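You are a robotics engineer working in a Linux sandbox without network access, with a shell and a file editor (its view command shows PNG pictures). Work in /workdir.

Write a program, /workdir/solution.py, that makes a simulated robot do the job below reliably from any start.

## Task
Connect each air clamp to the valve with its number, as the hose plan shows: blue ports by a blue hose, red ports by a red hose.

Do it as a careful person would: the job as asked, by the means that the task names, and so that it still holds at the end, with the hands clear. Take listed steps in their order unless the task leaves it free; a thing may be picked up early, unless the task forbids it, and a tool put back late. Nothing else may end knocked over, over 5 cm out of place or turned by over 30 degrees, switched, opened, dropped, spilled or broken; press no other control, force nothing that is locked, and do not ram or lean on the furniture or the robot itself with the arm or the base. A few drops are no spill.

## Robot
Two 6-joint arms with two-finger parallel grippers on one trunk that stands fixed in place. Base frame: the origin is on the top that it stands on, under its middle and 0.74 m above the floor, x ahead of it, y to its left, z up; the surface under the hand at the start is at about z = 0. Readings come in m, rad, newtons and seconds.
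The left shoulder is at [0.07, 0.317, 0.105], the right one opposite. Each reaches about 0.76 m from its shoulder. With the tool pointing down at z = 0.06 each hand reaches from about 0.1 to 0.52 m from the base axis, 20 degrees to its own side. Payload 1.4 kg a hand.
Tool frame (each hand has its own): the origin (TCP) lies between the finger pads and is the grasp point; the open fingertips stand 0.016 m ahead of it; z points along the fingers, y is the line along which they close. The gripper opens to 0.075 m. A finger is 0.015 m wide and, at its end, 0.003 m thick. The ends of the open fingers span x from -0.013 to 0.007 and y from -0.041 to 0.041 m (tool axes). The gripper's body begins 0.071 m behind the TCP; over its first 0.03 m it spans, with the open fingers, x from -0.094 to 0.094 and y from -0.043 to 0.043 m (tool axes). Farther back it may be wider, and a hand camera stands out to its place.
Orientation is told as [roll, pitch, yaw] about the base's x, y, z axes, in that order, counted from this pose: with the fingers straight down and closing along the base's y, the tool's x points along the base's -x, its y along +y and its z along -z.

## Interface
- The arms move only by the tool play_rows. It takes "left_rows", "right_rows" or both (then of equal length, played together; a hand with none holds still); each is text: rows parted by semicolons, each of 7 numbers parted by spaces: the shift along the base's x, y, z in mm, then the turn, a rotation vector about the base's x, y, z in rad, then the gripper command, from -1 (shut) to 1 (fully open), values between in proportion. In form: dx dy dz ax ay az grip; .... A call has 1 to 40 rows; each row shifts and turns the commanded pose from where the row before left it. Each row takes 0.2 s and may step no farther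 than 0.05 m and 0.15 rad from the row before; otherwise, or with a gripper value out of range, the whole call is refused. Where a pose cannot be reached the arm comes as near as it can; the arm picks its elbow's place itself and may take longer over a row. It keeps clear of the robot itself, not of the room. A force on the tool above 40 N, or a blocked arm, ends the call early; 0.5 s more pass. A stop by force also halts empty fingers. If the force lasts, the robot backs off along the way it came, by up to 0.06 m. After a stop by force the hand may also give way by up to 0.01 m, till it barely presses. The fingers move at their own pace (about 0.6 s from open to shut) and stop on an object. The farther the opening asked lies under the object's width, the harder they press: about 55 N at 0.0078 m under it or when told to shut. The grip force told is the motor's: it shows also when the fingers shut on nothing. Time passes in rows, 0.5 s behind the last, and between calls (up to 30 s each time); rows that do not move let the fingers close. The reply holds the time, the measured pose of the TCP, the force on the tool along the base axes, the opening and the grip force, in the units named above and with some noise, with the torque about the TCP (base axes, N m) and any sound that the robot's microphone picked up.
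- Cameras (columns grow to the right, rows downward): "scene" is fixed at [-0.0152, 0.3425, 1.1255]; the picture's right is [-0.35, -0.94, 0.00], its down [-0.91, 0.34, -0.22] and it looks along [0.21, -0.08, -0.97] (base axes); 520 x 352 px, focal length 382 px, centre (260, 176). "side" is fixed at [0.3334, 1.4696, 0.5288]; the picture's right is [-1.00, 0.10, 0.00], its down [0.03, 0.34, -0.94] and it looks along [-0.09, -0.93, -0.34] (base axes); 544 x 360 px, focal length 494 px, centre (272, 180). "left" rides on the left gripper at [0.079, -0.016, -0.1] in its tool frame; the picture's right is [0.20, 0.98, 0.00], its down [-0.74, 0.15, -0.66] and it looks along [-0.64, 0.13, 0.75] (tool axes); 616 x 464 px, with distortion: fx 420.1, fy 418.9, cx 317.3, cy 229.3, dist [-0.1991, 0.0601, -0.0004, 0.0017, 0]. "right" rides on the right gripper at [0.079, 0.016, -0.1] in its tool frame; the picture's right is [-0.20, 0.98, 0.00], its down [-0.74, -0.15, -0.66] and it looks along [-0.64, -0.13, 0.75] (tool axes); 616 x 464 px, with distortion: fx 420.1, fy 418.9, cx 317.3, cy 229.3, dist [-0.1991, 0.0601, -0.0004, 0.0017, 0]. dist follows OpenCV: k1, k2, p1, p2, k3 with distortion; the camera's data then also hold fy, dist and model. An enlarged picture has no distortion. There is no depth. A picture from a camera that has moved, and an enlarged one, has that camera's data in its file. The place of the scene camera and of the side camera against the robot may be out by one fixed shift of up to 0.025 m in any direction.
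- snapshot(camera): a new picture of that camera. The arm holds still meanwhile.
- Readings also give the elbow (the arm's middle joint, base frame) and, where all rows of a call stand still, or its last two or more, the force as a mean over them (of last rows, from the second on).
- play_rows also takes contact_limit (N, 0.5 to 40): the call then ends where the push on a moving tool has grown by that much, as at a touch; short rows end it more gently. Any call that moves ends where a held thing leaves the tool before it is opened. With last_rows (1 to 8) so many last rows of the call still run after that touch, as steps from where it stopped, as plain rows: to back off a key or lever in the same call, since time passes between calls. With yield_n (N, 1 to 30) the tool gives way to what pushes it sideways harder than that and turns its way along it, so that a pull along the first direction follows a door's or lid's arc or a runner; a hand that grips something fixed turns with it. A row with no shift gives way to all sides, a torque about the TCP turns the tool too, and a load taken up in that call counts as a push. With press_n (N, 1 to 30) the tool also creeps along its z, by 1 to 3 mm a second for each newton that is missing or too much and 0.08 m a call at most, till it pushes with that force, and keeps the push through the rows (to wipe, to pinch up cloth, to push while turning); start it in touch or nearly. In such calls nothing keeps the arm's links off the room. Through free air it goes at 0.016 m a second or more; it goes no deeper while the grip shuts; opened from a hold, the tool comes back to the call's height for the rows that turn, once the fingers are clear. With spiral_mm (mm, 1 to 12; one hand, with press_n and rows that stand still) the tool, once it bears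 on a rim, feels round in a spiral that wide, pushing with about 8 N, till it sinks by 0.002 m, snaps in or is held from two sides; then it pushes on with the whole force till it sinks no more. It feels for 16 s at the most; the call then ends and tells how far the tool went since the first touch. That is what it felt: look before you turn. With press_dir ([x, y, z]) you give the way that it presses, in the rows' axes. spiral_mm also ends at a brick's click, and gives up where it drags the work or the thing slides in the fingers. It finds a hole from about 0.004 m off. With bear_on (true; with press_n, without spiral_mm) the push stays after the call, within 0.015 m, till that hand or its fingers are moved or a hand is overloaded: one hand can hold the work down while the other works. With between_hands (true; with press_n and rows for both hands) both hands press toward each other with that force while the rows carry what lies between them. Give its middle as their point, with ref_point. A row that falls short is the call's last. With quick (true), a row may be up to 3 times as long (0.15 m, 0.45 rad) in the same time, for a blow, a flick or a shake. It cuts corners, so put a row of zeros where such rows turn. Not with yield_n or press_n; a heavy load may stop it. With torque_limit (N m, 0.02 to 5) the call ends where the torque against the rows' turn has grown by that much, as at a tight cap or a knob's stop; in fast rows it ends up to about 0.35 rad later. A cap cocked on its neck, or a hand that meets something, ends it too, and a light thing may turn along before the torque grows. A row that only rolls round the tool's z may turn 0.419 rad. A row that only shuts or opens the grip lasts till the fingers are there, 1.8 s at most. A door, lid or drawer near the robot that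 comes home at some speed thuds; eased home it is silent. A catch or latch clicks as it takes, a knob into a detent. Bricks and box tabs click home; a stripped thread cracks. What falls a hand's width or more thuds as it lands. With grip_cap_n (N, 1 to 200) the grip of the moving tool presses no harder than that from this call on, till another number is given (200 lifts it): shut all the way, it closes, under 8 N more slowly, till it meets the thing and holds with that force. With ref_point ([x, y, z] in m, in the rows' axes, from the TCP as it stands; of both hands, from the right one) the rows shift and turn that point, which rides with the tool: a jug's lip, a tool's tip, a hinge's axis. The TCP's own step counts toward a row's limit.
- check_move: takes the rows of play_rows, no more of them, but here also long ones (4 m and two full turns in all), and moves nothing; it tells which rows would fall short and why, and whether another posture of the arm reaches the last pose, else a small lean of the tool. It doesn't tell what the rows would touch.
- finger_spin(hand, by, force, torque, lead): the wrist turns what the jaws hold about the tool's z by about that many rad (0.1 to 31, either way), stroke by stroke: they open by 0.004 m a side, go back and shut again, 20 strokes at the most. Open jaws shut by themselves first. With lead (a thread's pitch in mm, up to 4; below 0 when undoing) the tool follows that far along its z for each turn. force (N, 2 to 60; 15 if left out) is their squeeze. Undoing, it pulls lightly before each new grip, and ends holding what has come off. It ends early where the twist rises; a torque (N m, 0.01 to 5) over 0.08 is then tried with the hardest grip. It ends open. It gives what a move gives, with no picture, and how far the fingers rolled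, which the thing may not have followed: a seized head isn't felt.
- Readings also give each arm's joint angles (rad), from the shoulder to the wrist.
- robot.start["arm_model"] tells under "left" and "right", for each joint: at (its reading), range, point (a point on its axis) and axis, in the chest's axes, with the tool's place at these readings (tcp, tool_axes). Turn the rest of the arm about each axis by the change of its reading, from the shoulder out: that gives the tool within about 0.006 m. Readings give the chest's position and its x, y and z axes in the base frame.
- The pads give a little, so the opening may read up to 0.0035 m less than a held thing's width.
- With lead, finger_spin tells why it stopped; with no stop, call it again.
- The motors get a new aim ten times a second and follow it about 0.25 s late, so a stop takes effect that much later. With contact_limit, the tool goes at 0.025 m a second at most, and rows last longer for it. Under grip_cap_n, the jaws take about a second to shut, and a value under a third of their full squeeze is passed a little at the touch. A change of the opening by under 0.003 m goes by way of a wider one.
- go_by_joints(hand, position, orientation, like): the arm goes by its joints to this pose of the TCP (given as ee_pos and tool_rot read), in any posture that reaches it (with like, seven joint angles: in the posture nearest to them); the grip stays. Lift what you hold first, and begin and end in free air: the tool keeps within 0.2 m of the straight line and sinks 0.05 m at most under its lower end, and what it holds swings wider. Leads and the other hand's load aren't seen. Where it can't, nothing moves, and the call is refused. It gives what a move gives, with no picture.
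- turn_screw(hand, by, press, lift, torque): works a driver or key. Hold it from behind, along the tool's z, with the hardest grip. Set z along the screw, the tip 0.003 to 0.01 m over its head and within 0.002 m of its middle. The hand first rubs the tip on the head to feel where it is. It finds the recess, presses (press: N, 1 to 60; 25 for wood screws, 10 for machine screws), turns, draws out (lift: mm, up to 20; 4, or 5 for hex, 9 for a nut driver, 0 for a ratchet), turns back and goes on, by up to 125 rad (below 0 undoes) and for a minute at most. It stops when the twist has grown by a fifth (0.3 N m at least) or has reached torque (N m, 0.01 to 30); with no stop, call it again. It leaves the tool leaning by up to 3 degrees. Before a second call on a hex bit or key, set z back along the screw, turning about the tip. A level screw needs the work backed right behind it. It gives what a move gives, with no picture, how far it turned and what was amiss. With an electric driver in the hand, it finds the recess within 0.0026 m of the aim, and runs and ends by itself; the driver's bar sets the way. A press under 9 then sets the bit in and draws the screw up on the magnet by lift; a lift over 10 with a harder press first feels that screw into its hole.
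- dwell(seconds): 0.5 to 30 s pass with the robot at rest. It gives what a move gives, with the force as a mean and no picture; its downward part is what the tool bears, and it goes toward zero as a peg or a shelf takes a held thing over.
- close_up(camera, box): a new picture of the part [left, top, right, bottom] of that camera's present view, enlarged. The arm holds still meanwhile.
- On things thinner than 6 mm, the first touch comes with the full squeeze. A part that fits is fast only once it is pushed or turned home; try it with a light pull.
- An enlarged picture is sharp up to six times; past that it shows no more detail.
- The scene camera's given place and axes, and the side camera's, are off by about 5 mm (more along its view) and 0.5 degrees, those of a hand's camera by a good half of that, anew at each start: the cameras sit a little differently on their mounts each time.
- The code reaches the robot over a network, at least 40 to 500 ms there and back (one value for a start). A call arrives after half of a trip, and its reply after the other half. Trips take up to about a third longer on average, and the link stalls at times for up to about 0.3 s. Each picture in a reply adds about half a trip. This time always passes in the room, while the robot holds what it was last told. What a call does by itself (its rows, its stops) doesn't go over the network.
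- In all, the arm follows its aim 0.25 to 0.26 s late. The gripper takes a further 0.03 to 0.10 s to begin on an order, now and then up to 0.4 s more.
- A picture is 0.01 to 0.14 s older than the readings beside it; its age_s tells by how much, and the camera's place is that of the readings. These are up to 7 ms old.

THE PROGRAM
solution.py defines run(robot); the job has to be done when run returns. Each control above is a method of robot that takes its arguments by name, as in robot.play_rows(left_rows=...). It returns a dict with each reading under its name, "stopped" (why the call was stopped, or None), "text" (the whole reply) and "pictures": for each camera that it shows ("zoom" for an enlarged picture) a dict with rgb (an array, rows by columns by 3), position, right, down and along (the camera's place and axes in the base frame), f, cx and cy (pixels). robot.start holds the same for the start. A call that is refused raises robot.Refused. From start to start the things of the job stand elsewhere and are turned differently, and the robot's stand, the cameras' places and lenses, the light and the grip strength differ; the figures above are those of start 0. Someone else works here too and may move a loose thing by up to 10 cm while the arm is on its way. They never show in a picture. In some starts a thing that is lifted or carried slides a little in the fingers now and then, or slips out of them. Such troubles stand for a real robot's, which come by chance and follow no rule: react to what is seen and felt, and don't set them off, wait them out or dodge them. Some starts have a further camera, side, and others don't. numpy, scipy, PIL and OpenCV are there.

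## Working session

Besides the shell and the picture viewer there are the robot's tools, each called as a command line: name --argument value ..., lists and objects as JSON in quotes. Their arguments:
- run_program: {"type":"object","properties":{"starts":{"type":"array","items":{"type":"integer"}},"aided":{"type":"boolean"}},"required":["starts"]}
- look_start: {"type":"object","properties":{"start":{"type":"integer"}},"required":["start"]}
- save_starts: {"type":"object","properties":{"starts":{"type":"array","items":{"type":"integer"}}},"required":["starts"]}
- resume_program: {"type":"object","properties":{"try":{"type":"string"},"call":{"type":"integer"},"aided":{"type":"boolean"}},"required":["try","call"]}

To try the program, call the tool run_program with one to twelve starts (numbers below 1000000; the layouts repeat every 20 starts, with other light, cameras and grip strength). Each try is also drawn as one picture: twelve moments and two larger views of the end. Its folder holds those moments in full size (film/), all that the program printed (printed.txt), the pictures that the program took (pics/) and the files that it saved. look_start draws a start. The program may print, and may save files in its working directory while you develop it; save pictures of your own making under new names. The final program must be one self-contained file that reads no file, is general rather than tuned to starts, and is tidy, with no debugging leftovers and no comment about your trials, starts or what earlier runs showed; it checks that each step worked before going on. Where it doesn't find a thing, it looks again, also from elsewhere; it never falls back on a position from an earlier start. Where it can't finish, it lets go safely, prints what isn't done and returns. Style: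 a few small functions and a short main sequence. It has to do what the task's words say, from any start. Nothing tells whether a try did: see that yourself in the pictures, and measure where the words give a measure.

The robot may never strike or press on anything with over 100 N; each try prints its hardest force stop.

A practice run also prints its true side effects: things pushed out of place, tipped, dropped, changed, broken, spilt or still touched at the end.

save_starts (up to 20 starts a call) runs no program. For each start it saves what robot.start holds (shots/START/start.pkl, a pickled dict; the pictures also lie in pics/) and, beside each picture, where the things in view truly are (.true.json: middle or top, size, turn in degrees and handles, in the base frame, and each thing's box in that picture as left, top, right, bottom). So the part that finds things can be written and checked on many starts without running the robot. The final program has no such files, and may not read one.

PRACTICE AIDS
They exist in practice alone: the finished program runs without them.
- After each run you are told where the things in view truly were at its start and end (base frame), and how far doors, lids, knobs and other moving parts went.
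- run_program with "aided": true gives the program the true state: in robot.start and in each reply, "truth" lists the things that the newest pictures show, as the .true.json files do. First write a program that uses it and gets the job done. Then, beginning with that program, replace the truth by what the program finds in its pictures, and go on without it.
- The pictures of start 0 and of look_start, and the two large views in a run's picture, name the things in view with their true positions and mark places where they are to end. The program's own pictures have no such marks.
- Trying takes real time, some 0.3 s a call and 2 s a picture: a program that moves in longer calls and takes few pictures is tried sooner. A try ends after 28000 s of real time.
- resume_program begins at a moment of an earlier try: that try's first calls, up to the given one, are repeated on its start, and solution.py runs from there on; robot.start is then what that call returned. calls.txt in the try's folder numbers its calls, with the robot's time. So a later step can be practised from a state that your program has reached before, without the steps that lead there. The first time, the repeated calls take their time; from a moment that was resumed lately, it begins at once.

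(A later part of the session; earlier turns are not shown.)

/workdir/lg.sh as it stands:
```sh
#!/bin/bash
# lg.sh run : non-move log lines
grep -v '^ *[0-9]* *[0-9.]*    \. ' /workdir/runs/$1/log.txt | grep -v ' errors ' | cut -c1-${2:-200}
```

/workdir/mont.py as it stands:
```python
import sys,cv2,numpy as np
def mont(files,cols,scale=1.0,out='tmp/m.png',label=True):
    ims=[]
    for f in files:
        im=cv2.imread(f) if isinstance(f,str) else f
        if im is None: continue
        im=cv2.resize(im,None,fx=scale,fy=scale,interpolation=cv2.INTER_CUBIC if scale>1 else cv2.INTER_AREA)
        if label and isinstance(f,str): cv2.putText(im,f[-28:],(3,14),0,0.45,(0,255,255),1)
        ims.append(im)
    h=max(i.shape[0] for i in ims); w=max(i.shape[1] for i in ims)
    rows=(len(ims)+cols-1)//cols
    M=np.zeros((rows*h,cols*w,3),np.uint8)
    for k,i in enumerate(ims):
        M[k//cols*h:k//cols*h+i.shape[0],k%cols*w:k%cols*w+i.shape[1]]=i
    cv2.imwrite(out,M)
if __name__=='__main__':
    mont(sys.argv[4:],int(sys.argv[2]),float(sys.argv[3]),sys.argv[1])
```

```bash
cd /workdir && cat src/b_calib.py src/c_plugs.py; ./lg.sh 028_start0 170
```

```text
def tint(rgb, colour):
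    """How blue, red or brassy the pixels are."""
    r, g, b = np.moveaxis(rgb, -1, 0)
    if colour == "blue":
        return (b - np.maximum(r, 0.9 * g)) / (b + 12)
    if colour == "red":
        return (r - np.maximum(g, b)) / (r + 12) - 0.1
    return np.minimum((g - b) / (g + 12), 1.3 * (g / (r + 1) - 0.45))


def find_rings(view, middle, half, colour, step=0.0005):
    """The coloured rings round the ports in a square of the picture, the clearest first."""
    rgb, places = view.patch(middle, half + 0.016, step)
    slope = np.gradient(cv2.GaussianBlur(tint(rgb, colour), (0, 0), 0.0005 / step), step * 1000)
    size = np.hypot(*slope)
    offset = np.mgrid[-0.016:0.016 + step / 2:step, -0.016:0.016 + step / 2:step]
    radius = np.hypot(*offset) + 1e-9
    rims = np.exp(-((radius - 0.0057) / 0.0008) ** 2) - np.exp(-((radius - 0.0115) / 0.0008) ** 2)
    score = sum(cv2.filter2D(s * size / (size ** 2 + 0.04 ** 2), -1, rims * o / radius / np.abs(rims).sum())
                for s, o in zip(slope, offset))
    peaks = np.argwhere(((score == ndimage.maximum_filter(score, 21)) & (score > 0.3))[1:-1, 1:-1]) + 1
    found = []
    for j, i in sorted(peaks, key=lambda peak: -score[tuple(peak)]):
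        a, b, c = np.array([score[j, i - 1:i + 2], score[j - 1:j + 2, i], np.full(3, 0)]).T
        found.append((places[j, i] + step / 2 * (a - c) / np.minimum(a - 2 * b + c, -1e-9), score[j, i]))
    return found


def clear_rings(view, middle):
    return [(colour, place) for colour in ("blue", "red")
            for place, score in find_rings(view, middle, 0.22, colour) if score > 0.5]


def match_rings(rings, shift=np.zeros(3), angle=0.0):
    """The ports that the rings belong to, if the fixture lies shifted and turned like this."""
    T = turn(UP, angle)
    return [(port, place) for (_, _, colour), port in PORTS.items() for seen, place in rings
            if seen == colour and np.linalg.norm(T @ port + shift - place) < 0.022]


def fit_errors(arm):
    """Fits the arm's errors to all the rings and fingertips that it has seen."""
    def misfit(errors):
        parts = [errors[:6] / 0.03, errors[6:9] / 0.006, errors[9:12] / 0.004, errors[14:15] / 0.005]
        parts += [(arm.view(arm.camera, q, errors).project(ports) - pixels).ravel() for q, ports, pixels in arm.rings]
        if arm.tips is not None:
            parts.append(3 * (View(arm.camera, *arm.lens(errors)).project(FINGERTIPS) - arm.tips).ravel())
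        return np.concatenate(parts)
    arm.errors = least_squares(misfit, arm.errors, loss="soft_l1", x_scale=0.01).x
    dev.log("errors", np.degrees(arm.errors[:9]), arm.errors[9:] * 1000, "rms", np.std(misfit(arm.errors)[13:]), [len(r[1]) for r in arm.rings])  #D


def learn(arm, view, matches):
    if len(matches) >= 3:
        ports, places = map(np.array, zip(*matches))
        arm.rings.append((arm.q, ports, view.project(places)))


def find_fixture(arm):
    """Looks round in front of the arm till it sees the pattern of the sixteen rings."""
    shoulder = arm.chain.point[0] * [1, 1, 0]
    for reach, bearing in ((0.3, -10), (0.3, -35), (0.3, 15), (0.42, -10), (0.35, -60), (0.35, 40)):
        middle = shoulder + turn(UP, bearing * DEG) @ [reach, 0, TOP]
        view = arm.look_at(middle, 0.38, np.pi + bearing * DEG, -20 * DEG)
        rings, guesses = clear_rings(view, middle), []
        for blue, red in ((a, b) for first, a in rings for second, b in rings if (first, second) == ("blue", "red")):
            for kind, n, colour in PORTS:
                if colour == "blue" and abs(np.linalg.norm(red - blue) - 0.033) < 0.006:
                    angle = wrap(azimuth(red - blue) - azimuth(PORTS[kind, n, "red"] - PORTS[kind, n, "blue"]))
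                    shift = blue - turn(UP, angle) @ PORTS[kind, n, "blue"]
                    guesses.append((match_rings(rings, shift, angle), [*shift, angle]))
        matches, place = max(guesses, key=lambda guess: len(guess[0]), default=([], None))
        if len(matches) >= 9:
            arm.errors[12:] = place
            learn(arm, view, matches)
            return view
    raise Failed("the fixture was not found")


def find_fingertips(arm, pictures):
    """The pixels of the open fingertips: they are what stays dark in all the pictures."""
    view, tips = View(dict(arm.camera, rgb=np.max(pictures, 0)), *arm.mount), []
    for tip in FINGERTIPS:
        rgb, places = view.patch(tip, 0.012, 0.0001, Y, unit(np.cross(Y, view.eye - tip)))
        grey = rgb.max(2)
        parts = ndimage.label(grey < np.percentile(grey, [5, 80]).mean())[0]
        finger = parts == np.bincount(parts[-1], parts[-1] > 0).argmax()
        top = np.argmax(finger.sum(1) >= 12)
        tips.append(view.project(places[top][finger[top + 10]].mean(0)))
    return np.array(tips)


def calibrate(arm):
    """Finds the fixture, the arm's errors and the camera's colour cast."""
    view = find_fixture(arm)
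    pictures = [arm.camera["rgb"], view.rgb]
    for x, y, heading, lean in ((-0.03, 0.12, 270, 15), (-0.02, 0.1, 225, -20), (0.1, 0, 180, -20),
                                (-0.02, -0.1, 135, -20), (-0.03, -0.12, 90, 15)):
        fit_errors(arm)
        view = arm.look_at(np.array([x, y, TOP]), 0.25, heading * DEG, lean * DEG)
        learn(arm, view, match_rings(clear_rings(view, TOP * UP)))
        pictures.append(view.rgb)
    arm.tips = find_fingertips(arm, pictures)
    fit_errors(arm)
    brightest = np.max(pictures, 0).max(2)
    grey = np.mean(pictures, 0)[brightest < np.percentile(brightest, 20)].mean(0)
    arm.gain = (grey[1] / grey * [1.06, 1, 0.92]).astype(np.float32)
    dev.log("gain", arm.gain, grey)  #D


def spot_plugs(view, middle, half, colour):
    """Rough places of the plugs in a square of the picture: a coloured sleeve with a brass nut beside it."""
    rgb, places = view.patch(middle, half, 0.0005)
    rgb, plugs = cv2.GaussianBlur(rgb, (0, 0), 1), []

    def thick(mask, size):
        return cv2.morphologyEx(mask.astype(np.uint8), cv2.MORPH_OPEN, cv2.getStructuringElement(cv2.MORPH_ELLIPSE, (size, size)))
    brass = places[thick(tint(rgb, "brass") > 0.36, 5) > 0]
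    parts, count = ndimage.label(thick(tint(rgb, colour) > 0.22, 17))
    for label in range(1, count + 1):
        sleeve = places[parts == label]
        centre = sleeve.mean(0)
        nut = brass[np.linalg.norm(brass - centre, axis=1) < 0.019]
        if 450 < len(sleeve) < 3000 and len(nut) > 100 and np.linalg.norm(nut.mean(0) - centre) > 0.007:
            plugs.append(Plug(colour, centre, unit(nut.mean(0) - centre)))
    return plugs


def edges(*groups):
    """Joins groups of edge points, each given as points, tangents, outward ways, material and visibility."""
    arrays = [np.broadcast_arrays(points, unit(tangents), unit(outward), material, shown)
              for points, tangents, outward, material, shown in groups]
    return [np.concatenate([group[i][group[4][..., 0]] for group in arrays]) for i in range(4)]


def ring_outline(eye):
    rim = turn(UP, np.arange(0, 360, 9) * DEG) @ X
    return edges((0.0115 * rim, np.cross(UP, rim), rim, PAINT, True), (0.0057 * rim, np.cross(UP, rim), -rim, PAINT, True))


def plug_outline(eye, flanks=True):
    """A plug's edges as seen from eye, in its own axes (z to the tip)."""
    front, nut_end, steps = unit(eye * [1, 1, 0]), SLEEVE + NUT, np.linspace(-1, 1, 8)[:, None]
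    sides, rim = np.cross(UP, [front, -front])[:, None], turn(UP, np.linspace(-1, 1, 13)) @ front
    faces = turn(UP, np.arange(6) * 60 * DEG)[:, None] @ X
    across, seen, ahead = np.cross(UP, faces), dot(faces, eye)[..., None] > 0.866 * NUT_R, eye[2] > nut_end
    hexagon, corners = NUT_R * (0.866 * faces + 0.4 * steps[::2] * across), NUT_R * (0.866 * faces - 0.5 * across)
    aside = np.abs(hexagon @ sides[0].T)
    return edges(
        (SLEEVE_R * (sides + 0.05 * front) + 0.008 * steps * UP, UP, sides, PAINT, flanks),
        (SLEEVE_R * rim + SLEEVE * UP, np.cross(UP, rim), UP, PAINT, not ahead),
        (0.0062 * rim * np.sign(eye[2] + SLEEVE) - SLEEVE * UP, np.cross(UP, rim), -UP, PAINT, True),
        (hexagon + SLEEVE * UP, across, UP, PAINT, seen & ahead & (aside < 0.9 * SLEEVE_R)),
        (hexagon + nut_end * UP, across, UP, BRASS, (seen != ahead) & (seen | (aside > 0.004))),
        (corners + (SLEEVE + NUT / 2 + 0.0025 * steps) * UP, UP, corners, BRASS, seen != np.roll(seen, 1, 0)))


def held_outline(eye):
    return plug_outline(eye, flanks=False)


def find_edges(view, colour, points, tangents, outward, brassy, reach):
    """For each point of an outline, the nearest end of its colour in the picture: pixels, normals and whether there is one."""
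    pixels = view.project(points)
    normals = unit(view.project(points + 1e-4 * tangents) - pixels)[:, ::-1] * [1, -1]
    normals *= np.sign(dot(normals, view.project(points + 1e-4 * outward) - pixels))[:, None]
    steps = np.arange(-reach - 4, reach + 4.1, 0.5)
    rgb = view.colours(pixels[:, None] + steps[:, None] * normals[:, None])
    inside = np.where(brassy[:, :1], (tint(rgb, "brass") - 0.28) / 0.1, (tint(rgb, colour) - 0.08) / 0.12).clip(0, 1)
    ending, contrast = inside[:, :-16] - inside[:, 16:], np.linalg.norm(rgb[:, 6:-10] - rgb[:, 10:-6], axis=-1)
    steps, merit = steps[8:-8], np.clip(2 * ending - 0.6, 0, 1) * np.sqrt(contrast + 1)
    rows, best = np.arange(len(points)), (merit / (1 + (steps / reach) ** 2)).argmax(1).clip(1, len(steps) - 2)
    a, b, c = (contrast[rows, best + k] for k in (-1, 0, 1))
    offsets = steps[best] + 0.25 * ((a - c) / np.minimum(a - 2 * b + c, -1e-6)).clip(-1, 1)
    return pixels + offsets[:, None] * normals, normals, merit[rows, best] > 0


def align(view, colour, outline, centre, axes, prior):
    """Slides an outline onto the picture's edges. Gives the share of it that the picture bears out, its centre and its axes."""
    per_mm = view.focal[0] / np.linalg.norm(centre - view.eye) / 1000
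    nudges = 0.01 * np.eye(7, 6, -1)
    for reach in (6, 4, 2.5, 1.5, 1, 0.6, 0.5):
        points, tangents, outward, material = outline((view.eye - centre) @ axes)
        seen, normals, found = find_edges(view, colour, centre + points @ axes.T, tangents @ axes.T, outward @ axes.T,
                                          material, max(2, round(reach * per_mm)))
        for _ in range(4):
            c, A = centre + nudges[:, :3] / 1000, turn(nudges[:, 3:], DEG) @ axes
            gaps = dot(view.project(c[:, None] + points @ A.transpose(0, 2, 1)) - seen, normals) / max(0.15 * reach * per_mm, 0.5)
            strain = prior(c, A[:, :, 2])
            misfit = np.c_[gaps * np.sqrt(found / (1 + gaps[0] ** 2)), strain, nudges / 10]
            change = np.linalg.lstsq((misfit[1:] - misfit[0]).T / 0.01, -misfit[0], rcond=None)[0]
            centre, axes = centre + change[:3] / 1000, turn(change[3:], DEG) @ axes
    dev.S["edges"] = seen[found]  #D
    return ((found / (1 + (gaps[0] / 1.5) ** 2)).sum() - 0.5 * (strain[0] ** 2).sum()) / len(points), centre, axes


def fit_plug(view, guesses, outline, prior):
    """The exact pose of a plug, starting from rough ones, and the share of its outline that the picture bears out."""
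    fits = []
    for colour, centre, axis in guesses:
        across = unit(np.cross(axis, view.eye - centre))
        fits += [align(view, colour, outline, centre, np.c_[across, np.cross(axis, across), axis] @ turn(UP, roll * DEG), prior)
                 for roll in (0, 15, 30, 45)]
    support, centre, axes = max(fits, key=lambda fit: fit[0])
    dev.drawfit(view, centre, axes, outline, support)  #D
    return Plug(colour, centre, axes[:, 2]), support


def fit_ring(view, key):
    """The exact place of a port, and the share of its ring that is in sight."""
    port = PORTS[key]
    rings = find_rings(view, port, 0.01, key[2]) or [(port, 0)]
    support, centre, axes = align(view, key[2], ring_outline, rings[0][0], np.eye(3),
                                  lambda c, a: np.c_[(c - port) / [0.005, 0.005, 0.002], a[:, :2] / 0.005])
    dev.drawfit(view, centre, axes, ring_outline, support, "ring")  #D
    return centre, support
  12   28.4 gain [1.04 1.   1.  ] [40.5 39.5 36.5]
  12   28.4 ===== ('clamp', 1, 'red')
  15   39.1 survey b(68,243,8)-85 b(30,245,8)-91 r(157,294,8)-86 r(119,304,8)-95
  17   42.2 survey b(68,243,8)-85 b(30,245,8)-91 r(157,294,8)-86 r(119,304,8)-95 r(-23,254,8)-102 r(-62,262,8)-105
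  19   47.7 lying [-24.5 248.2   8.7] [-0.19 -0.98 -0.02] 0.88 TRUE [0.333, 0.493, 0.007] yaw 169.0 tilt 90 | true-mine [-2.56 -1.26 -2.05] mine -191/89
  22   52.7 touch [ 0.92 -0.53  0.07] 18.72
  25   55.0 held [-0.2 -0.1 11. ] phi 73 was 70 support 0.77 TRUE [0.335, 0.493, 0.042] yaw 168.0 tilt 90 | true-mine [-2.94 -1.92 -2.84] mine -192/92
  31   63.5 held [-0.6 -0.1 11.6] phi 74 was 70 support 0.82 TRUE [0.37, 0.414, 0.082] yaw 92.0 tilt 17 | true-mine [-4.61 -4.11  0.81] mine -213/19
  31   63.5 ring ('clamp', 1, 'red') h-120 b-55 [-1.5   1.75 -0.43] 0.89
  37   71.2 caught [ 0.62 -2.96 -2.63] depth 3.65 tilt 14.83
  46   80.4 press 10 depth 3.29 set() (array([0.  , 0.15, 0.07]), 15)
  47   81.7 MISSED
  49   82.9 held [-0.9  0.  11.8] phi 72 was 70 support 0.76 TRUE [0.362, 0.404, 0.086] yaw 92.0 tilt 16 | true-mine [-5.08 -3.31  0.19] mine -212/17
  52   85.8 held [-1.1  0.  12.2] phi 71 was 70 support 0.82 TRUE [0.37, 0.413, 0.082] yaw 92.0 tilt 16 | true-mine [-4.75 -3.96  1.  ] mine -211/16
  52   85.8 ring ('clamp', 1, 'red') h-120 b-55 [-1.27  1.12 -0.71] 0.89
  58   93.5 caught [-0.98 -0.45 -2.65] depth 3.68 tilt 14.83
  68  104.4 press 10 depth 10.14 set() (array([0.  , 0.16, 0.06]), 4)
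  70  106.2 press 17 depth 16.95 {'snap'} (array([0.  , 0.16, 0.05]), 4)
  75  111.1 ===== ('valve', 1, 'red')
  78  117.1 survey b(68,244,8)-85 b(30,244,8)-88 r(157,295,8)-86 r(119,304,8)-93
  80  120.4 survey b(68,244,8)-85 b(30,244,8)-88 r(157,295,8)-86 r(119,304,8)-93 r(-61,246,8)-172
  82  127.7 lying [-64.1 243.3   5.7] [-0.99 -0.16  0.01] 0.90 TRUE [0.29, 0.49, 0.007] yaw -81.0 tilt 90 | true-mine [-0.74 -4.79  0.72] mine -261/90
  84  131.3 lying [-64.3 242.7   7. ] [-0.99 -0.16  0.02] 0.90 TRUE [0.29, 0.49, 0.007] yaw -81.0 tilt 90 | true-mine [-0.58 -4.22 -0.58] mine -261/91
  86  135.1 touch [-0.53  0.03  2.05] 19.04
  89  137.4 held [-0.3  0.2 11.6] phi 71 was 70 support 0.74 TRUE [0.291, 0.491, 0.043] yaw -82.0 tilt 90 | true-mine [-0.06 -4.49 -2.52] mine -262/91
  93  144.7 held [-0.1 -0.  11.8] phi 72 was 70 support 0.74 TRUE [0.505, 0.347, 0.08] yaw 12.0 tilt 15 | true-mine [-4.66 -5.42 -0.36] mine -227/17
  93  144.7 ring ('valve', 1, 'red') h-135 b-55 [-0.73  3.18  0.46] 0.85
  97  150.8 caught [-0.06 -2.57 -5.96] depth 6.98 tilt 14.83
 107  162.6 press 10 depth 13.99 set() (array([0.14, 0.09, 0.06]), 1)
 109  164.5 press 17 depth 22.62 {'snap'} (array([0.14, 0.09, 0.05]), 1)
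 116  174.1 ===== ('clamp', 1, 'blue')
 119  178.6 survey b(-229,164,8)-97
 121  181.7 survey b(-229,164,8)-97 b(67,244,8)-87 b(30,246,8)-92
 123  185.2 survey b(-229,164,8)-97 b(67,244,8)-87 b(30,246,8)-92 b(-190,158,8)-95
 125  190.8 lying [ 27.8 240.8   7.8] [-0.06 -1.   -0.  ] 0.83 TRUE [0.386, 0.484, 0.007] yaw 178.0 tilt 90 | true-mine [-2.7  -2.72 -1.22] mine -183/90
 129  196.4 touch [ 0.77 -0.4   0.52] 18.26
 132  198.8 held [ 0.7 -0.1 11.3] phi 73 was 70 support 0.81 TRUE [0.387, 0.485, 0.043] yaw 179.0 tilt 91 | true-mine [-2.43 -1.86 -2.07] mine -183/92
 137  206.6 held [ 0.5 -0.  11.6] phi 73 was 70 support 0.79 TRUE [0.37, 0.381, 0.081] yaw 86.0 tilt 17 | true-mine [-4.48 -3.04  0.7 ] mine -216/18
 137  206.6 ring ('clamp', 1, 'blue') h-125 b-55 [-1.08  1.3  -0.61] 0.86
 140  211.8 caught [ 0.23 -0.65 -3.72] depth 4.74 tilt 14.83
 149  220.8 press 10 depth 10.22 set() (array([0.  , 0.12, 0.06]), 0)
 151  222.5 press 17 depth 17.45 {'snap'} (array([0.  , 0.12, 0.05]), 0)
 156  227.1 ===== ('valve', 1, 'blue')
 159  234.1 survey b(-229,164,8)-97
 161  237.7 survey b(-229,164,8)-97 b(71,213,8)-23
 163  241.3 survey b(-229,164,8)-97 b(71,213,8)-23 b(-190,158,8)-94
 165  249.8 lying [ 69.  211.3   8.2] [ 0.9  -0.44 -0.02] 0.66 TRUE [0.433, 0.454, 0.007] yaw -116.0 tilt 90 | true-mine [-3.   -6.72 -1.56] mine -116/89
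 167  257.9 lying [ 72.8 209.5   7.8] [ 0.9  -0.44  0.01] 0.78 TRUE [0.433, 0.454, 0.007] yaw -116.0 tilt 90 | true-mine [-6.8  -4.86 -1.4 ] mine -116/91
 171  263.7 touch [ 0.15 -0.37  0.2 ] 21.20
 174  266.0 held [-0.2  0.1 15. ] phi 68 was 65 support 0.49 TRUE [0.434, 0.455, 0.045] yaw -117.0 tilt 90 | true-mine [-6.3  -3.42 -3.22] mine -116/94
 178  275.7 held [ 0.2 -0.1 14.8] phi 70 was 65 support 0.62 TRUE [0.472, 0.348, 0.082] yaw 107.0 tilt 9 | true-mine [-2.72 -2.79  1.02] mine -229/15
 178  275.7 ring ('valve', 1, 'blue') h-140 b-55 [-0.77  2.97 -0.4 ] 0.87
 181  280.8 caught [ 1.21  0.05 -2.16] depth 3.22 tilt 15.09
 191  291.9 press 10 depth 5.34 set() (array([0.11, 0.1 , 0.07]), 2)
 192  293.2 MISSED
 194  294.5 held [-1.7 -0.4 14.2] phi 52 was 70 support 0.55 TRUE [0.469, 0.348, 0.085] yaw 103.0 tilt 1 | true-mine [-3.07 -2.02 -0.78] mine -46/3
 196  296.3 held [-2.  -0.3 14.8] phi 52 was 52 support 0.62 TRUE [0.47, 0.346, 0.082] yaw 104.0 tilt 6 | true-mine [-4.25 -3.1  -0.54] mine -220/4
 196  296.3 ring ('valve', 1, 'blue') h-140 b-47 [-0.96  2.65 -0.29] 0.88
 199  301.5 caught [-0.59 -0.3  -6.14] depth 6.24 tilt 4.78
 201  302.8 press 10 depth 10.33 set() (array([0.11, 0.1 , 0.06]), 6)
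 203  304.7 press 17 depth 20.58 {'snap'} (array([0.11, 0.09, 0.05]), 6)
 210  313.6 ===== ('clamp', 2, 'red')
 213  317.8 survey r(157,295,8)-89 r(118,305,8)-87
 215  322.9 lying [116.4 300.6   6.9] [-0.28 -0.96  0.01] 0.67 TRUE [0.472, 0.542, 0.007] yaw 165.0 tilt 90 | true-mine [-3.99 -4.58 -0.46] mine -196/91
 217  326.6 lying [116.3 297.8  10.6] [-0.26 -0.97  0.02] 0.72 TRUE [0.472, 0.542, 0.007] yaw 165.0 tilt 90 | true-mine [-3.99 -1.72 -4.26] mine -195/91
 220  331.4 touch [-0.49  0.51 -1.53] 18.17
 223  333.7 held [ 0.38 -0.38  8.8 ] phi 101 was 100 support 0.74 TRUE [0.474, 0.542, 0.049] yaw 166.0 tilt 91 | true-mine [-3.13 -1.96 -3.49] mine -194/92
```

```bash
cd /workdir && ls runs/028_start0 runs/028_start0/dbg | head -100; ./lg.sh 028_start15 170
```

```text
runs/028_start0:
calls.txt
ck
dbg
film
film.png
log.txt
pics
printed.txt
solution.py

runs/028_start0/dbg:
0015_survey.jpg
0017_survey.jpg
0019_fit.jpg
0019_lying.pkl
0025_fit.jpg
0025_held.pkl
0031_fit.jpg
0031_held.pkl
0031_ring.jpg
0049_fit.jpg
0049_held.pkl
0052_fit.jpg
0052_held.pkl
0052_ring.jpg
0074_sideW.jpg
0075_sceneW.jpg
0078_survey.jpg
0080_survey.jpg
0082_fit.jpg
0082_lying.pkl
0084_fit.jpg
0084_lying.pkl
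0089_fit.jpg
0089_held.pkl
0093_fit.jpg
0093_held.pkl
0093_ring.jpg
0115_sideW.jpg
0116_sceneW.jpg
0119_survey.jpg
0121_survey.jpg
0123_survey.jpg
0125_fit.jpg
0125_lying.pkl
0132_fit.jpg
0132_held.pkl
0137_fit.jpg
0137_held.pkl
0137_ring.jpg
0155_sideW.jpg
0156_sceneW.jpg
0159_survey.jpg
0161_survey.jpg
0163_survey.jpg
0165_fit.jpg
0165_lying.pkl
0167_fit.jpg
0167_lying.pkl
0174_fit.jpg
0174_held.pkl
0178_fit.jpg
0178_held.pkl
0178_ring.jpg
0194_fit.jpg
0194_held.pkl
0196_fit.jpg
0196_held.pkl
0196_ring.jpg
0209_sideW.jpg
0210_sceneW.jpg
0213_survey.jpg
0215_fit.jpg
0215_lying.pkl
0217_fit.jpg
0217_lying.pkl
0223_fit.jpg
0223_held.pkl
  12   29.2 gain [0.99 1.   1.  ] [31.  28.9 26.5]
  12   29.2 ===== ('clamp', 1, 'red')
  15   36.3 survey b(29,254,8)-79 b(69,260,8)-80 r(-51,276,8)-89 r(-11,277,8)-89 r(137,282,8)-61 r(174,298,8)-66
  17   44.3 lying [-11.4 271.5   9.8] [ 0.03 -1.   -0.01] 0.84 TRUE [0.347, 0.517, 0.007] yaw -179.0 tilt 90 | true-mine [-0.37  5.39  0.36] mine -179/90
  22   51.7 touch [ 0.83 -2.04  0.99] 20.86
  25   54.3 held [-1.6  0.1 11.1] phi 65 was 65 support 0.74 TRUE [0.346, 0.516, 0.042] yaw -179.0 tilt 90 | true-mine [-0.46  5.49  0.06] mine -179/90
  29   62.0 held [-2.   0.2 11.7] phi 66 was 65 support 0.86 TRUE [0.37, 0.413, 0.081] yaw 91.0 tilt 13 | true-mine [-0.62  0.76  3.79] mine -212/13
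  29   62.0 ring ('clamp', 1, 'red') h-120 b-53 [-2.6   1.93  0.09] 0.90
  33   68.3 caught [ 0.65 -1.67 -3.06] depth 3.77 tilt 12.40
  41   77.2 press 10 depth 7.68 set() (array([0.01, 0.16, 0.07]), 3)
  43   79.1 press 17 depth 13.46 set() (array([0.01, 0.16, 0.06]), 3)
  45   81.1 press 23 depth 22.60 {'snap'} (array([0.01, 0.16, 0.06]), 4)
  50   86.5 ===== ('valve', 1, 'red')
  53   93.0 survey b(30,258,8)-80 b(70,263,8)-80 r(139,281,8)-65 r(175,298,8)-65
  55   96.3 survey b(30,258,8)-80 b(70,263,8)-80 r(139,281,8)-65 r(175,298,8)-65 b(-120,289,8)-104 b(-159,301,8)-103 r(-47,251,8)-178
  57  103.5 lying [-50.9 249.7   8.5] [-1.   -0.02 -0.01] 0.92 TRUE [0.303, 0.498, 0.007] yaw -86.0 tilt 89 | true-mine [2.04 1.25 1.65] mine -270/89
  62  110.8 touch [-0.9   0.44  2.37] 20.96
  65  113.3 held [-0.9  0.4 11.6] phi 65 was 65 support 0.78 TRUE [0.303, 0.5, 0.042] yaw -86.0 tilt 89 | true-mine [ 2.8   1.64 -0.15] mine -269/89
  71  123.4 held [-1.2  0.3 12.2] phi 65 was 65 support 0.88 TRUE [0.504, 0.347, 0.079] yaw 14.0 tilt 11 | true-mine [0.28 1.88 2.35] mine -226/10
  71  123.4 ring ('valve', 1, 'red') h-135 b-55 [-2.07  2.86  1.23] 0.88
  74  129.1 caught [-2.09 -2.64 -2.06] depth 2.52 tilt 9.95
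  81  137.2 press 10 depth 3.90 set() (array([0.14, 0.1 , 0.07]), 7)
  82  139.0 MISSED
  84  140.4 held [-1.3  0.5 12. ] phi 62 was 65 support 0.86 TRUE [0.492, 0.343, 0.085] yaw 14.0 tilt 7 | true-mine [0.15 3.92 1.92] mine -223/7
  87  143.7 held [-1.4  0.3 12.4] phi 62 was 65 support 0.93 TRUE [0.504, 0.346, 0.081] yaw 14.0 tilt 7 | true-mine [-0.69  1.73  2.55] mine -223/7
  87  143.7 ring ('valve', 1, 'red') h-135 b-55 [-1.85  2.43  0.78] 0.89
  91  150.3 caught [-0.64 -2.23 -5.37] depth 5.82 tilt 9.95
  99  159.6 press 10 depth 12.38 set() (array([0.14, 0.1 , 0.06]), 2)
 101  161.8 press 17 depth 20.26 {'snap'} (array([0.14, 0.1 , 0.06]), 2)
 108  171.7 ===== ('clamp', 1, 'blue')
 111  177.4 survey b(-120,290,8)-105 b(-158,302,8)-105
 113  180.8 survey b(-120,290,8)-105 b(-158,302,8)-105 b(30,254,8)-81 b(69,260,8)-81
 115  185.7 lying [ 29.1 248.4   9.7] [ 0.16 -0.99  0.01] 0.91 TRUE [0.388, 0.494, 0.007] yaw -171.0 tilt 90 | true-mine [-0.48  5.79  0.3 ] mine -171/90
 120  193.2 touch [-0.67 -1.13  0.74] 20.54
 123  195.8 held [-0.8  0.1 12.2] phi 61 was 60 support 0.82 TRUE [0.388, 0.495, 0.032] yaw -169.0 tilt 91 | true-mine [-0.65  7.19 -0.56] mine -170/91
 127  203.7 held [-0.7  0.2 12.4] phi 62 was 60 support 0.89 TRUE [0.368, 0.378, 0.081] yaw 101.0 tilt 5 | true-mine [0.42 2.37 3.79] mine -203/7
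 127  203.7 ring ('clamp', 1, 'blue') h-110 b-55 [-2.88  1.35  0.02] 0.81
 131  209.7 caught [ 0.32  0.43 -5.33] depth 5.45 tilt 4.99
 133  211.0 press 10 depth 9.50 set() (array([0.01, 0.13, 0.06]), 5)
 135  213.0 press 17 depth 16.17 {'snap'} (array([0.01, 0.13, 0.06]), 5)
 140  217.7 ===== ('valve', 1, 'blue')
 143  224.5 survey b(-120,289,8)-106 b(-159,301,8)-105
 145  228.2 survey b(-120,289,8)-106 b(-159,301,8)-105
 147  232.1 survey b(-120,289,8)-106 b(-159,301,8)-105 b(100,221,8)-5 r(138,281,8)-66 r(174,297,8)-73
 149  239.4 lying [ 95.3 221.6  11.5] [ 1.   -0.06  0.01] 0.68 TRUE [0.461, 0.469, 0.007] yaw -93.0 tilt 90 | true-mine [ 1.14  2.35 -1.5 ] mine -94/90
 152  244.8 touch [ 0.74  0.43 -1.28] 19.02
 155  247.2 held [0.2  0.03 9.34] phi -94 was -95 support 0.56 TRUE [0.46, 0.469, 0.045] yaw -93.0 tilt 90 | true-mine [ 0.51  2.24 -0.78] mine -93/90
```

```bash
cd /workdir && python3 mont.py tmp/m.png 2 1.0 runs/028_start0/dbg/0115_sideW.jpg runs/028_start0/dbg/0116_sceneW.jpg runs/028_start0/dbg/0209_sideW.jpg runs/028_start0/dbg/0210_sceneW.jpg; ./lg.sh 028_start2 170; cat runs/028_start*/printed.txt | head -40
```

```text
  18   42.8 gain [0.97 1.   1.01] [39.2 35.8 32.5]
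  18   42.8 ===== ('clamp', 1, 'red')
  21   49.1 survey b(76,278,8)-89 b(36,279,8)-92 r(-55,268,8)-62 r(-20,287,8)-60 r(146,292,8)-80 r(185,300,8)-78
  23   57.5 lying [-57.6 262.7  10.2] [ 0.48 -0.87  0.01] 0.85 TRUE [0.3, 0.507, 0.007] yaw -151.0 tilt 90 | true-mine [11.9  8.  -5.1] mine -151/91
  26   62.2 touch [ 1.04 -1.42  0.33] 20.66
  29   64.5 held [-2.1  0.4 11.3] phi 60 was 60 support 0.86 TRUE [0.302, 0.51, 0.043] yaw -151.0 tilt 90 | true-mine [13.5  8.3 -5.4] mine -151/91
  35   73.9 held [-2.3  0.4 11.7] phi 61 was 60 support 0.90 TRUE [0.368, 0.411, 0.082] yaw 90.0 tilt 7 | true-mine [12.   5.5 -2. ] mine -206/8
  35   73.9 ring ('clamp', 1, 'red') h-120 b-53 [-0.01  1.81  0.97] 0.90
  40   80.7 caught [-0.06 -1.49 -3.22] depth 3.48 tilt 7.48
  47   88.3 press 10 depth 9.22 set() (array([0.02, 0.17, 0.06]), 1)
  49   90.1 press 17 depth 17.32 {'snap'} (array([0.02, 0.17, 0.05]), 1)
  54   94.1 ===== ('valve', 1, 'red')
  57   99.8 survey b(77,274,8)-90 b(37,275,8)-92 r(57,214,8)-51 r(146,288,8)-80 r(185,295,8)-78
  59  103.2 lying [ 54.9 214.3   8.6] [ 0.62 -0.78  0.  ] 0.83 TRUE [0.413, 0.46, 0.007] yaw -142.0 tilt 90 | true-mine [11.3  8.3 -3.5] mine -141/90
  63  108.9 touch [ 0.18 -1.26  0.86] 19.60
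  66  111.2 held [ 1.5  0.1 13.3] phi 61 was 60 support 0.87 TRUE [0.415, 0.458, 0.044] yaw -141.0 tilt 90 | true-mine [11.4  8.3 -4.5] mine -141/91
  70  120.0 held [ 1.2  0.1 13.8] phi 61 was 60 support 0.91 TRUE [0.501, 0.346, 0.081] yaw 137.0 tilt 4 | true-mine [12.   5.6 -1.8] mine -221/5
  70  120.0 ring ('valve', 1, 'red') h-135 b-55 [-0.1   1.13  0.77] 0.91
  76  127.6 caught [ 0.24 -1.78 -5.39] depth 5.50 tilt 4.99
  78  128.8 press 10 depth 10.57 set() (array([0.16, 0.1 , 0.06]), 4)
  80  130.7 press 17 depth 19.04 {'snap'} (array([0.16, 0.1 , 0.05]), 4)
  87  139.1 ===== ('clamp', 1, 'blue')
  90  143.2 survey b(-202,260,8)-67 b(-165,276,8)-64
  92  146.4 survey b(-202,260,8)-67 b(-165,276,8)-64 b(77,276,8)-90 b(39,281,8)-87
  94  151.2 lying [ 35.6 277.2   9.5] [ 0.04 -1.   -0.01] 0.85 TRUE [0.391, 0.521, 0.007] yaw -178.0 tilt 90 | true-mine [12.6  8.  -4.3] mine -177/89
  96  154.9 touch [ 0.22 -0.38  2.5 ] 21.97
  99  157.2 held [-0.1 -0.1 11.2] phi 74 was 70 support 0.74 TRUE [0.392, 0.522, 0.042] yaw -178.0 tilt 90 | true-mine [12.7  8.5 -7.7] mine -177/93
 104  164.6 held [-0.3 -0.1 11.6] phi 74 was 70 support 0.75 TRUE [0.37, 0.382, 0.081] yaw 86.0 tilt 16 | true-mine [13.   8.4 -2.2] mine -214/19
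 104  164.6 ring ('clamp', 1, 'blue') h-125 b-55 [0.6  1.24 0.41] 0.84
 109  170.7 caught [ 1.92 -2.24 -1.96] depth 2.99 tilt 14.83
 119  181.2 press 10 depth 5.68 set() (array([0.02, 0.14, 0.06]), 9)
 120  182.5 MISSED
 122  183.7 held [-0.4  0.  11.7] phi 68 was 70 support 0.60 TRUE [0.369, 0.375, 0.084] yaw 86.0 tilt 9 | true-mine [13.3  9.6 -2.2] mine -214/13
 124  185.6 held [-1.  -0.  12.5] phi 67 was 70 support 0.72 TRUE [0.369, 0.382, 0.081] yaw 95.0 tilt 9 | true-mine [12.7  7.3 -1.8] mine -207/12
 124  185.6 ring ('clamp', 1, 'blue') h-115 b-55 [-0.53  1.36  0.48] 0.53
 128  191.1 caught [-1.47  1.43 -1.91] depth 2.93 tilt 14.83
 139  202.6 press 10 depth 4.08 set() (array([0.02, 0.14, 0.07]), 1)
 140  203.7 MISSED
 142  204.9 held [-2.   0.5 12.9] phi 60 was 70 support 0.72 TRUE [0.361, 0.381, 0.085] yaw 96.0 tilt 2 | true-mine [13.3  7.  -1.7] mine -196/4
 147  211.2 held [-2.2  0.4 13.4] phi 60 was 60 support 0.91 TRUE [0.367, 0.377, 0.081] yaw 71.0 tilt 3 | true-mine [12.6  6.  -2. ] mine -232/5
 147  211.2 ring ('clamp', 1, 'blue') h-140 b-55 [0.13 1.72 1.05] 0.84
 151  217.2 caught [ 0.81  0.08 -2.57] depth 2.68 tilt 4.77
 153  218.5 press 10 depth 6.52 set() (array([0.03, 0.14, 0.07]), 2)
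 154  219.7 MISSED
 156  221.0 held [-2.5  0.4 13.6] phi 59 was 60 support 0.83 TRUE [0.368, 0.38, 0.082] yaw 71.0 tilt 3 | true-mine [11.7  5.8 -2.2] mine -223/5
 159  223.6 held [-2.4  0.4 13.7] phi 60 was 60 support 0.92 TRUE [0.365, 0.377, 0.081] yaw 71.0 tilt 3 | true-mine [11.5  6.7 -1.9] mine -232/5
 159  223.6 ring ('clamp', 1, 'blue') h-140 b-55 [0.74 0.63 0.98] 0.84
 163  229.4 caught [ 0.42 -0.22 -2.55] depth 2.65 tilt 4.77
 165  230.7 press 10 depth 6.64 set() (array([0.02, 0.13, 0.06]), 2)
 166  231.9 MISSED
 168  233.1 held [-2.3  0.2 13.4] phi 60 was 60 support 0.86 TRUE [0.364, 0.376, 0.083] yaw 71.0 tilt 2 | true-mine [11.7  6.9 -1.9] mine -227/4
 170  234.8 held [-2.4  0.4 13.7] phi 60 was 60 support 0.93 TRUE [0.366, 0.377, 0.082] yaw 71.0 tilt 3 | true-mine [11.5  5.6 -1.9] mine -227/5
 170  234.8 ring ('clamp', 1, 'blue') h-140 b-55 [0.71 2.03 0.9 ] 0.86
 174  240.6 caught [ 2.57 -0.24 -2.46] depth 2.56 tilt 4.77
 176  241.8 press 10 depth 6.40 set() (array([0.03, 0.14, 0.07]), 2)
 177  243.0 MISSED
 179  244.2 held [-2.4  0.3 13.5] phi 60 was 60 support 0.87 TRUE [0.373, 0.382, 0.083] yaw 71.0 tilt 3 | true-mine [11.7  6.4 -2.8] mine -229/4
 184  248.5 held [-2.5  0.2 13.7] phi 59 was 60 support 0.91 TRUE [0.367, 0.377, 0.081] yaw 71.0 tilt 3 | true-mine [11.8  7.5 -2.6] mine -232/4
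 184  248.5 ring ('clamp', 1, 'blue') h-140 b-55 [0.92 0.64 0.68] 0.88
 187  253.6 caught [-1.46  1.48 -7.55] depth 7.65 tilt 4.77
 189  255.0 press 10 depth 12.13 set() (array([0.02, 0.14, 0.06]), 3)
 191  256.8 press 17 depth 21.08 {'snap'} (array([0.02, 0.14, 0.05]), 3)
 196  261.3 ===== ('valve', 1, 'blue')
 199  268.4 survey b(-202,260,8)-67 b(-165,276,8)-64
 201  271.5 survey b(-202,260,8)-67 b(-165,276,8)-64
 203  274.9 survey b(-202,260,8)-67 b(-165,276,8)-64 b(104,200,8)-17 r(141,285,8)-80
 205  282.1 lying [103.2 205.1   8.8] [ 0.94 -0.34 -0.  ] 0.69 TRUE [0.464, 0.451, 0.007] yaw -111.0 tilt 90 | true-mine [12.   5.5 -3.5] mine -110/90
 212  290.3 touch [-1.3 -0.1 11.8] 29.29
 213  291.3 FAILED ('valve', 1, 'blue') the fingers did not close on the plug
 217  293.9 ===== ('valve', 1, 'blue')
 220  301.8 survey b(-202,260,8)-66 b(-166,276,8)-64
 222  304.8 survey b(-202,260,8)-66 b(-166,276,8)-64
 224  307.9 survey b(-202,260,8)-66 b(-166,276,8)-64 b(106,203,8)-20 r(141,288,8)-79
 226  315.3 lying [105.  205.4   8.2] [ 0.92 -0.39  0.04] 0.66 TRUE [0.466, 0.451, 0.007] yaw -112.0 tilt 90 | true-mine [12.2  5.5 -3.3] mine -112/92
 230  320.7 touch [-0.   0.1 13.2] 29.80
 231  321.7 FAILED ('valve', 1, 'blue') the fingers did not close on the plug
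 235  324.2 ===== ('valve', 1, 'blue')
 238  332.2 survey b(-202,260,8)-66 b(-166,276,8)-64
 240  335.4 survey b(-202,260,8)-66 b(-166,276,8)-64
 242  339.0 survey b(-202,260,8)-66 b(-166,276,8)-64 b(108,201,8)-23 r(142,286,8)-76
 244  346.5 lying [106.5 205.8   8.9] [ 0.92 -0.4  -0.02] 0.66 TRUE [0.468, 0.452, 0.007] yaw -114.0 tilt 90 | true-mine [12.7  6.2 -3.6] mine -113/89
 251  354.9 touch [-1.2 -0.5 11.4] 28.96
 252  356.0 FAILED ('valve', 1, 'blue') the fingers did not close on the plug
Traceback (most recent call last):
  File "/workdir/prog.py", line 820, in run
    connect(arm, key, spares)
    ~~~~~~~^^^^^^^^^^^^^^^^^^
  File "/workdir/prog.py", line 798, in connect
    plug = lay_down(arm, key)
  File "/workdir/prog.py", line 688, in lay_down
    R = attitude(way + np.pi * (phi < 0), leans).reshape(-1, 3, 3)
        ~~~~~~~~^^^^^^^^^^^^^^^^^^^^^^^^^^^^^^^^
  File "/workdir/prog.py", line 81, in attitude
    return turn(UP, heading - np.pi) @ turn(X, tilt) @ turn(Y, lean) @ np.diag([-1.0, 1, -1])
           ~~~~^^^^^^^^^^^^^^^^^^^^^
  File "/workdir/prog.py", line 75, in turn
    return Rotation.from_rotvec(np.asarray(angle)[..., None] * axis).as_matrix()
           ~~~~~~~~~~~~~~~~~~~~^^^^^^^^^^^^^^^^^^^^^^^^^^^^^^^^^^^^^
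  File "scipy/spatial/transform/_rotation.pyx", line 1280, in scipy.spatial.transform._rotation.Rotation.from_rotvec
ValueError: Expected `rot_vec` to have shape (3,) or (N, 3), got (3, 768, 3)
Traceback (most recent call last):
  File "/workdir/prog.py", line 820, in run
    connect(arm, key, spares)
    ~~~~~~~^^^^^^^^^^^^^^^^^^
  File "/workdir/prog.py", line 798, in connect
    plug = lay_down(arm, key)
  File "/workdir/prog.py", line 688, in lay_down
    R = attitude(way + np.pi * (phi < 0), leans).reshape(-1, 3, 3)
        ~~~~~~~~^^^^^^^^^^^^^^^^^^^^^^^^^^^^^^^^
  File "/workdir/prog.py", line 81, in attitude
    return turn(UP, heading - np.pi) @ turn(X, tilt) @ turn(Y, lean) @ np.diag([-1.0, 1, -1])
           ~~~~^^^^^^^^^^^^^^^^^^^^^
  File "/workdir/prog.py", line 75, in turn
    return Rotation.from_rotvec(np.asarray(angle)[..., None] * axis).as_matrix()
           ~~~~~~~~~~~~~~~~~~~~^^^^^^^^^^^^^^^^^^^^^^^^^^^^^^^^^^^^^
```

View /workdir/tmp/m.png

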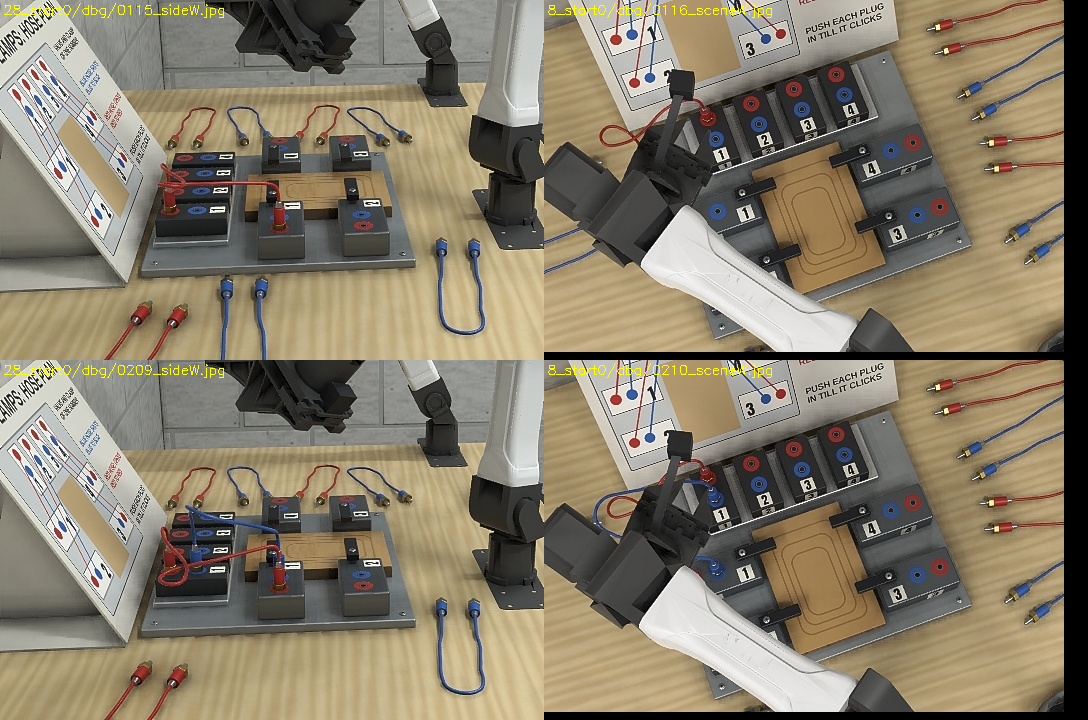

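```bash
cd /workdir && ls runs/028_start2/dbg | tail -22; python3 mont.py tmp/m.png 2 1.0 runs/028_start2/dbg/0205_fit.jpg runs/028_start2/dbg/0203_survey.jpg runs/028_start2/dbg/021[45]_s*W.jpg; awk '$1>=203 && $1<=217' runs/028_start2/log.txt | cut -c1-220
```

```text
0205_fit.jpg
0205_lying.pkl
0214_sideW.jpg
0215_sceneW.jpg
0220_survey.jpg
0222_survey.jpg
0224_survey.jpg
0226_fit.jpg
0226_lying.pkl
0232_sideW.jpg
0233_sceneW.jpg
0238_survey.jpg
0240_survey.jpg
0242_survey.jpg
0244_fit.jpg
0244_lying.pkl
0253_sideW.jpg
0254_sceneW.jpg
0259_sideW.jpg
0260_sceneW.jpg
0263_sideW.jpg
0264_sceneW.jpg
 203  274.9 survey b(-202,260,8)-67 b(-165,276,8)-64 b(104,200,8)-17 r(141,285,8)-80
 204  282.1    . 26 p [102.8 197.2  52.9] h164 b-6 F [1.2, -0.2, 0.1] w40.3 g0   
 205  282.1 lying [103.2 205.1   8.8] [ 0.94 -0.34 -0.  ] 0.69 TRUE [0.464, 0.451, 0.007] yaw -111.0 tilt 90 | true-mine [12.   5.5 -3.5] mine -110/90
 206  284.1    . 3 p [102.4 207.1  32.2] h160 b-5 F [-2.8, -0.9, 0.9] w21.1 g0   
 207  285.0    . 1 p [102.8 205.9  29.7] h160 b-5 F [0.8, -0.1, 0.6] w21.1 g0   
 208  285.8    . 1 p [102.7 204.9  31.1] h160 b-5 F [0.1, 0.4, -0.7] w21.1 g0   
 209  286.7    . 1 p [102.8 205.2  33.2] h160 b-5 F [1.4, 0.2, 0.0] w21.1 g0   
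 210  287.9    . 1 p [101.9 205.3  29.7] h160 b-5 F [-1.5, -0.9, -0.4] w21.1 g0 {'contact_limit': 6} stopped in row 1 (left hand): the force on the tool changed by as much as was asked; the commanded pose now lies on the
 211  289.1    . 1 p [101.6 205.3  29.7] h160 b-5 F [-3.1, -0.5, -0.6] w21.1 g0 {'contact_limit': 9} stopped in row 1 (left hand): the force on the tool changed by as much as was asked; the commanded pose now lies on the
 212  290.3    . 1 p [101.2 205.2  29.3] h160 b-5 F [-2.5, -0.3, -0.4] w21.1 g0 {'contact_limit': 12} stopped in row 1 (left hand): the force on the tool changed by as much as was asked; the commanded pose now lies on th
 212  290.3 touch [-1.3 -0.1 11.8] 29.29
 213  291.3    . 1 p [101.  205.4  30.6] h160 b-5 F [-1.8, -0.6, 3.0] w0.0 g41   
 213  291.3 FAILED ('valve', 1, 'blue') the fingers did not close on the plug
 216  292.9    . 1 p [100.9 205.4  29.8] h160 b-5 F [-2.0, -0.4, 1.3] w29.7 g0   
 217  293.9    . 2 p [101.5 205.5  66. ] h160 b-5 F [0.7, 1.2, -1.2] w29.7 g0   
 217  293.9 ===== ('valve', 1, 'blue')
```

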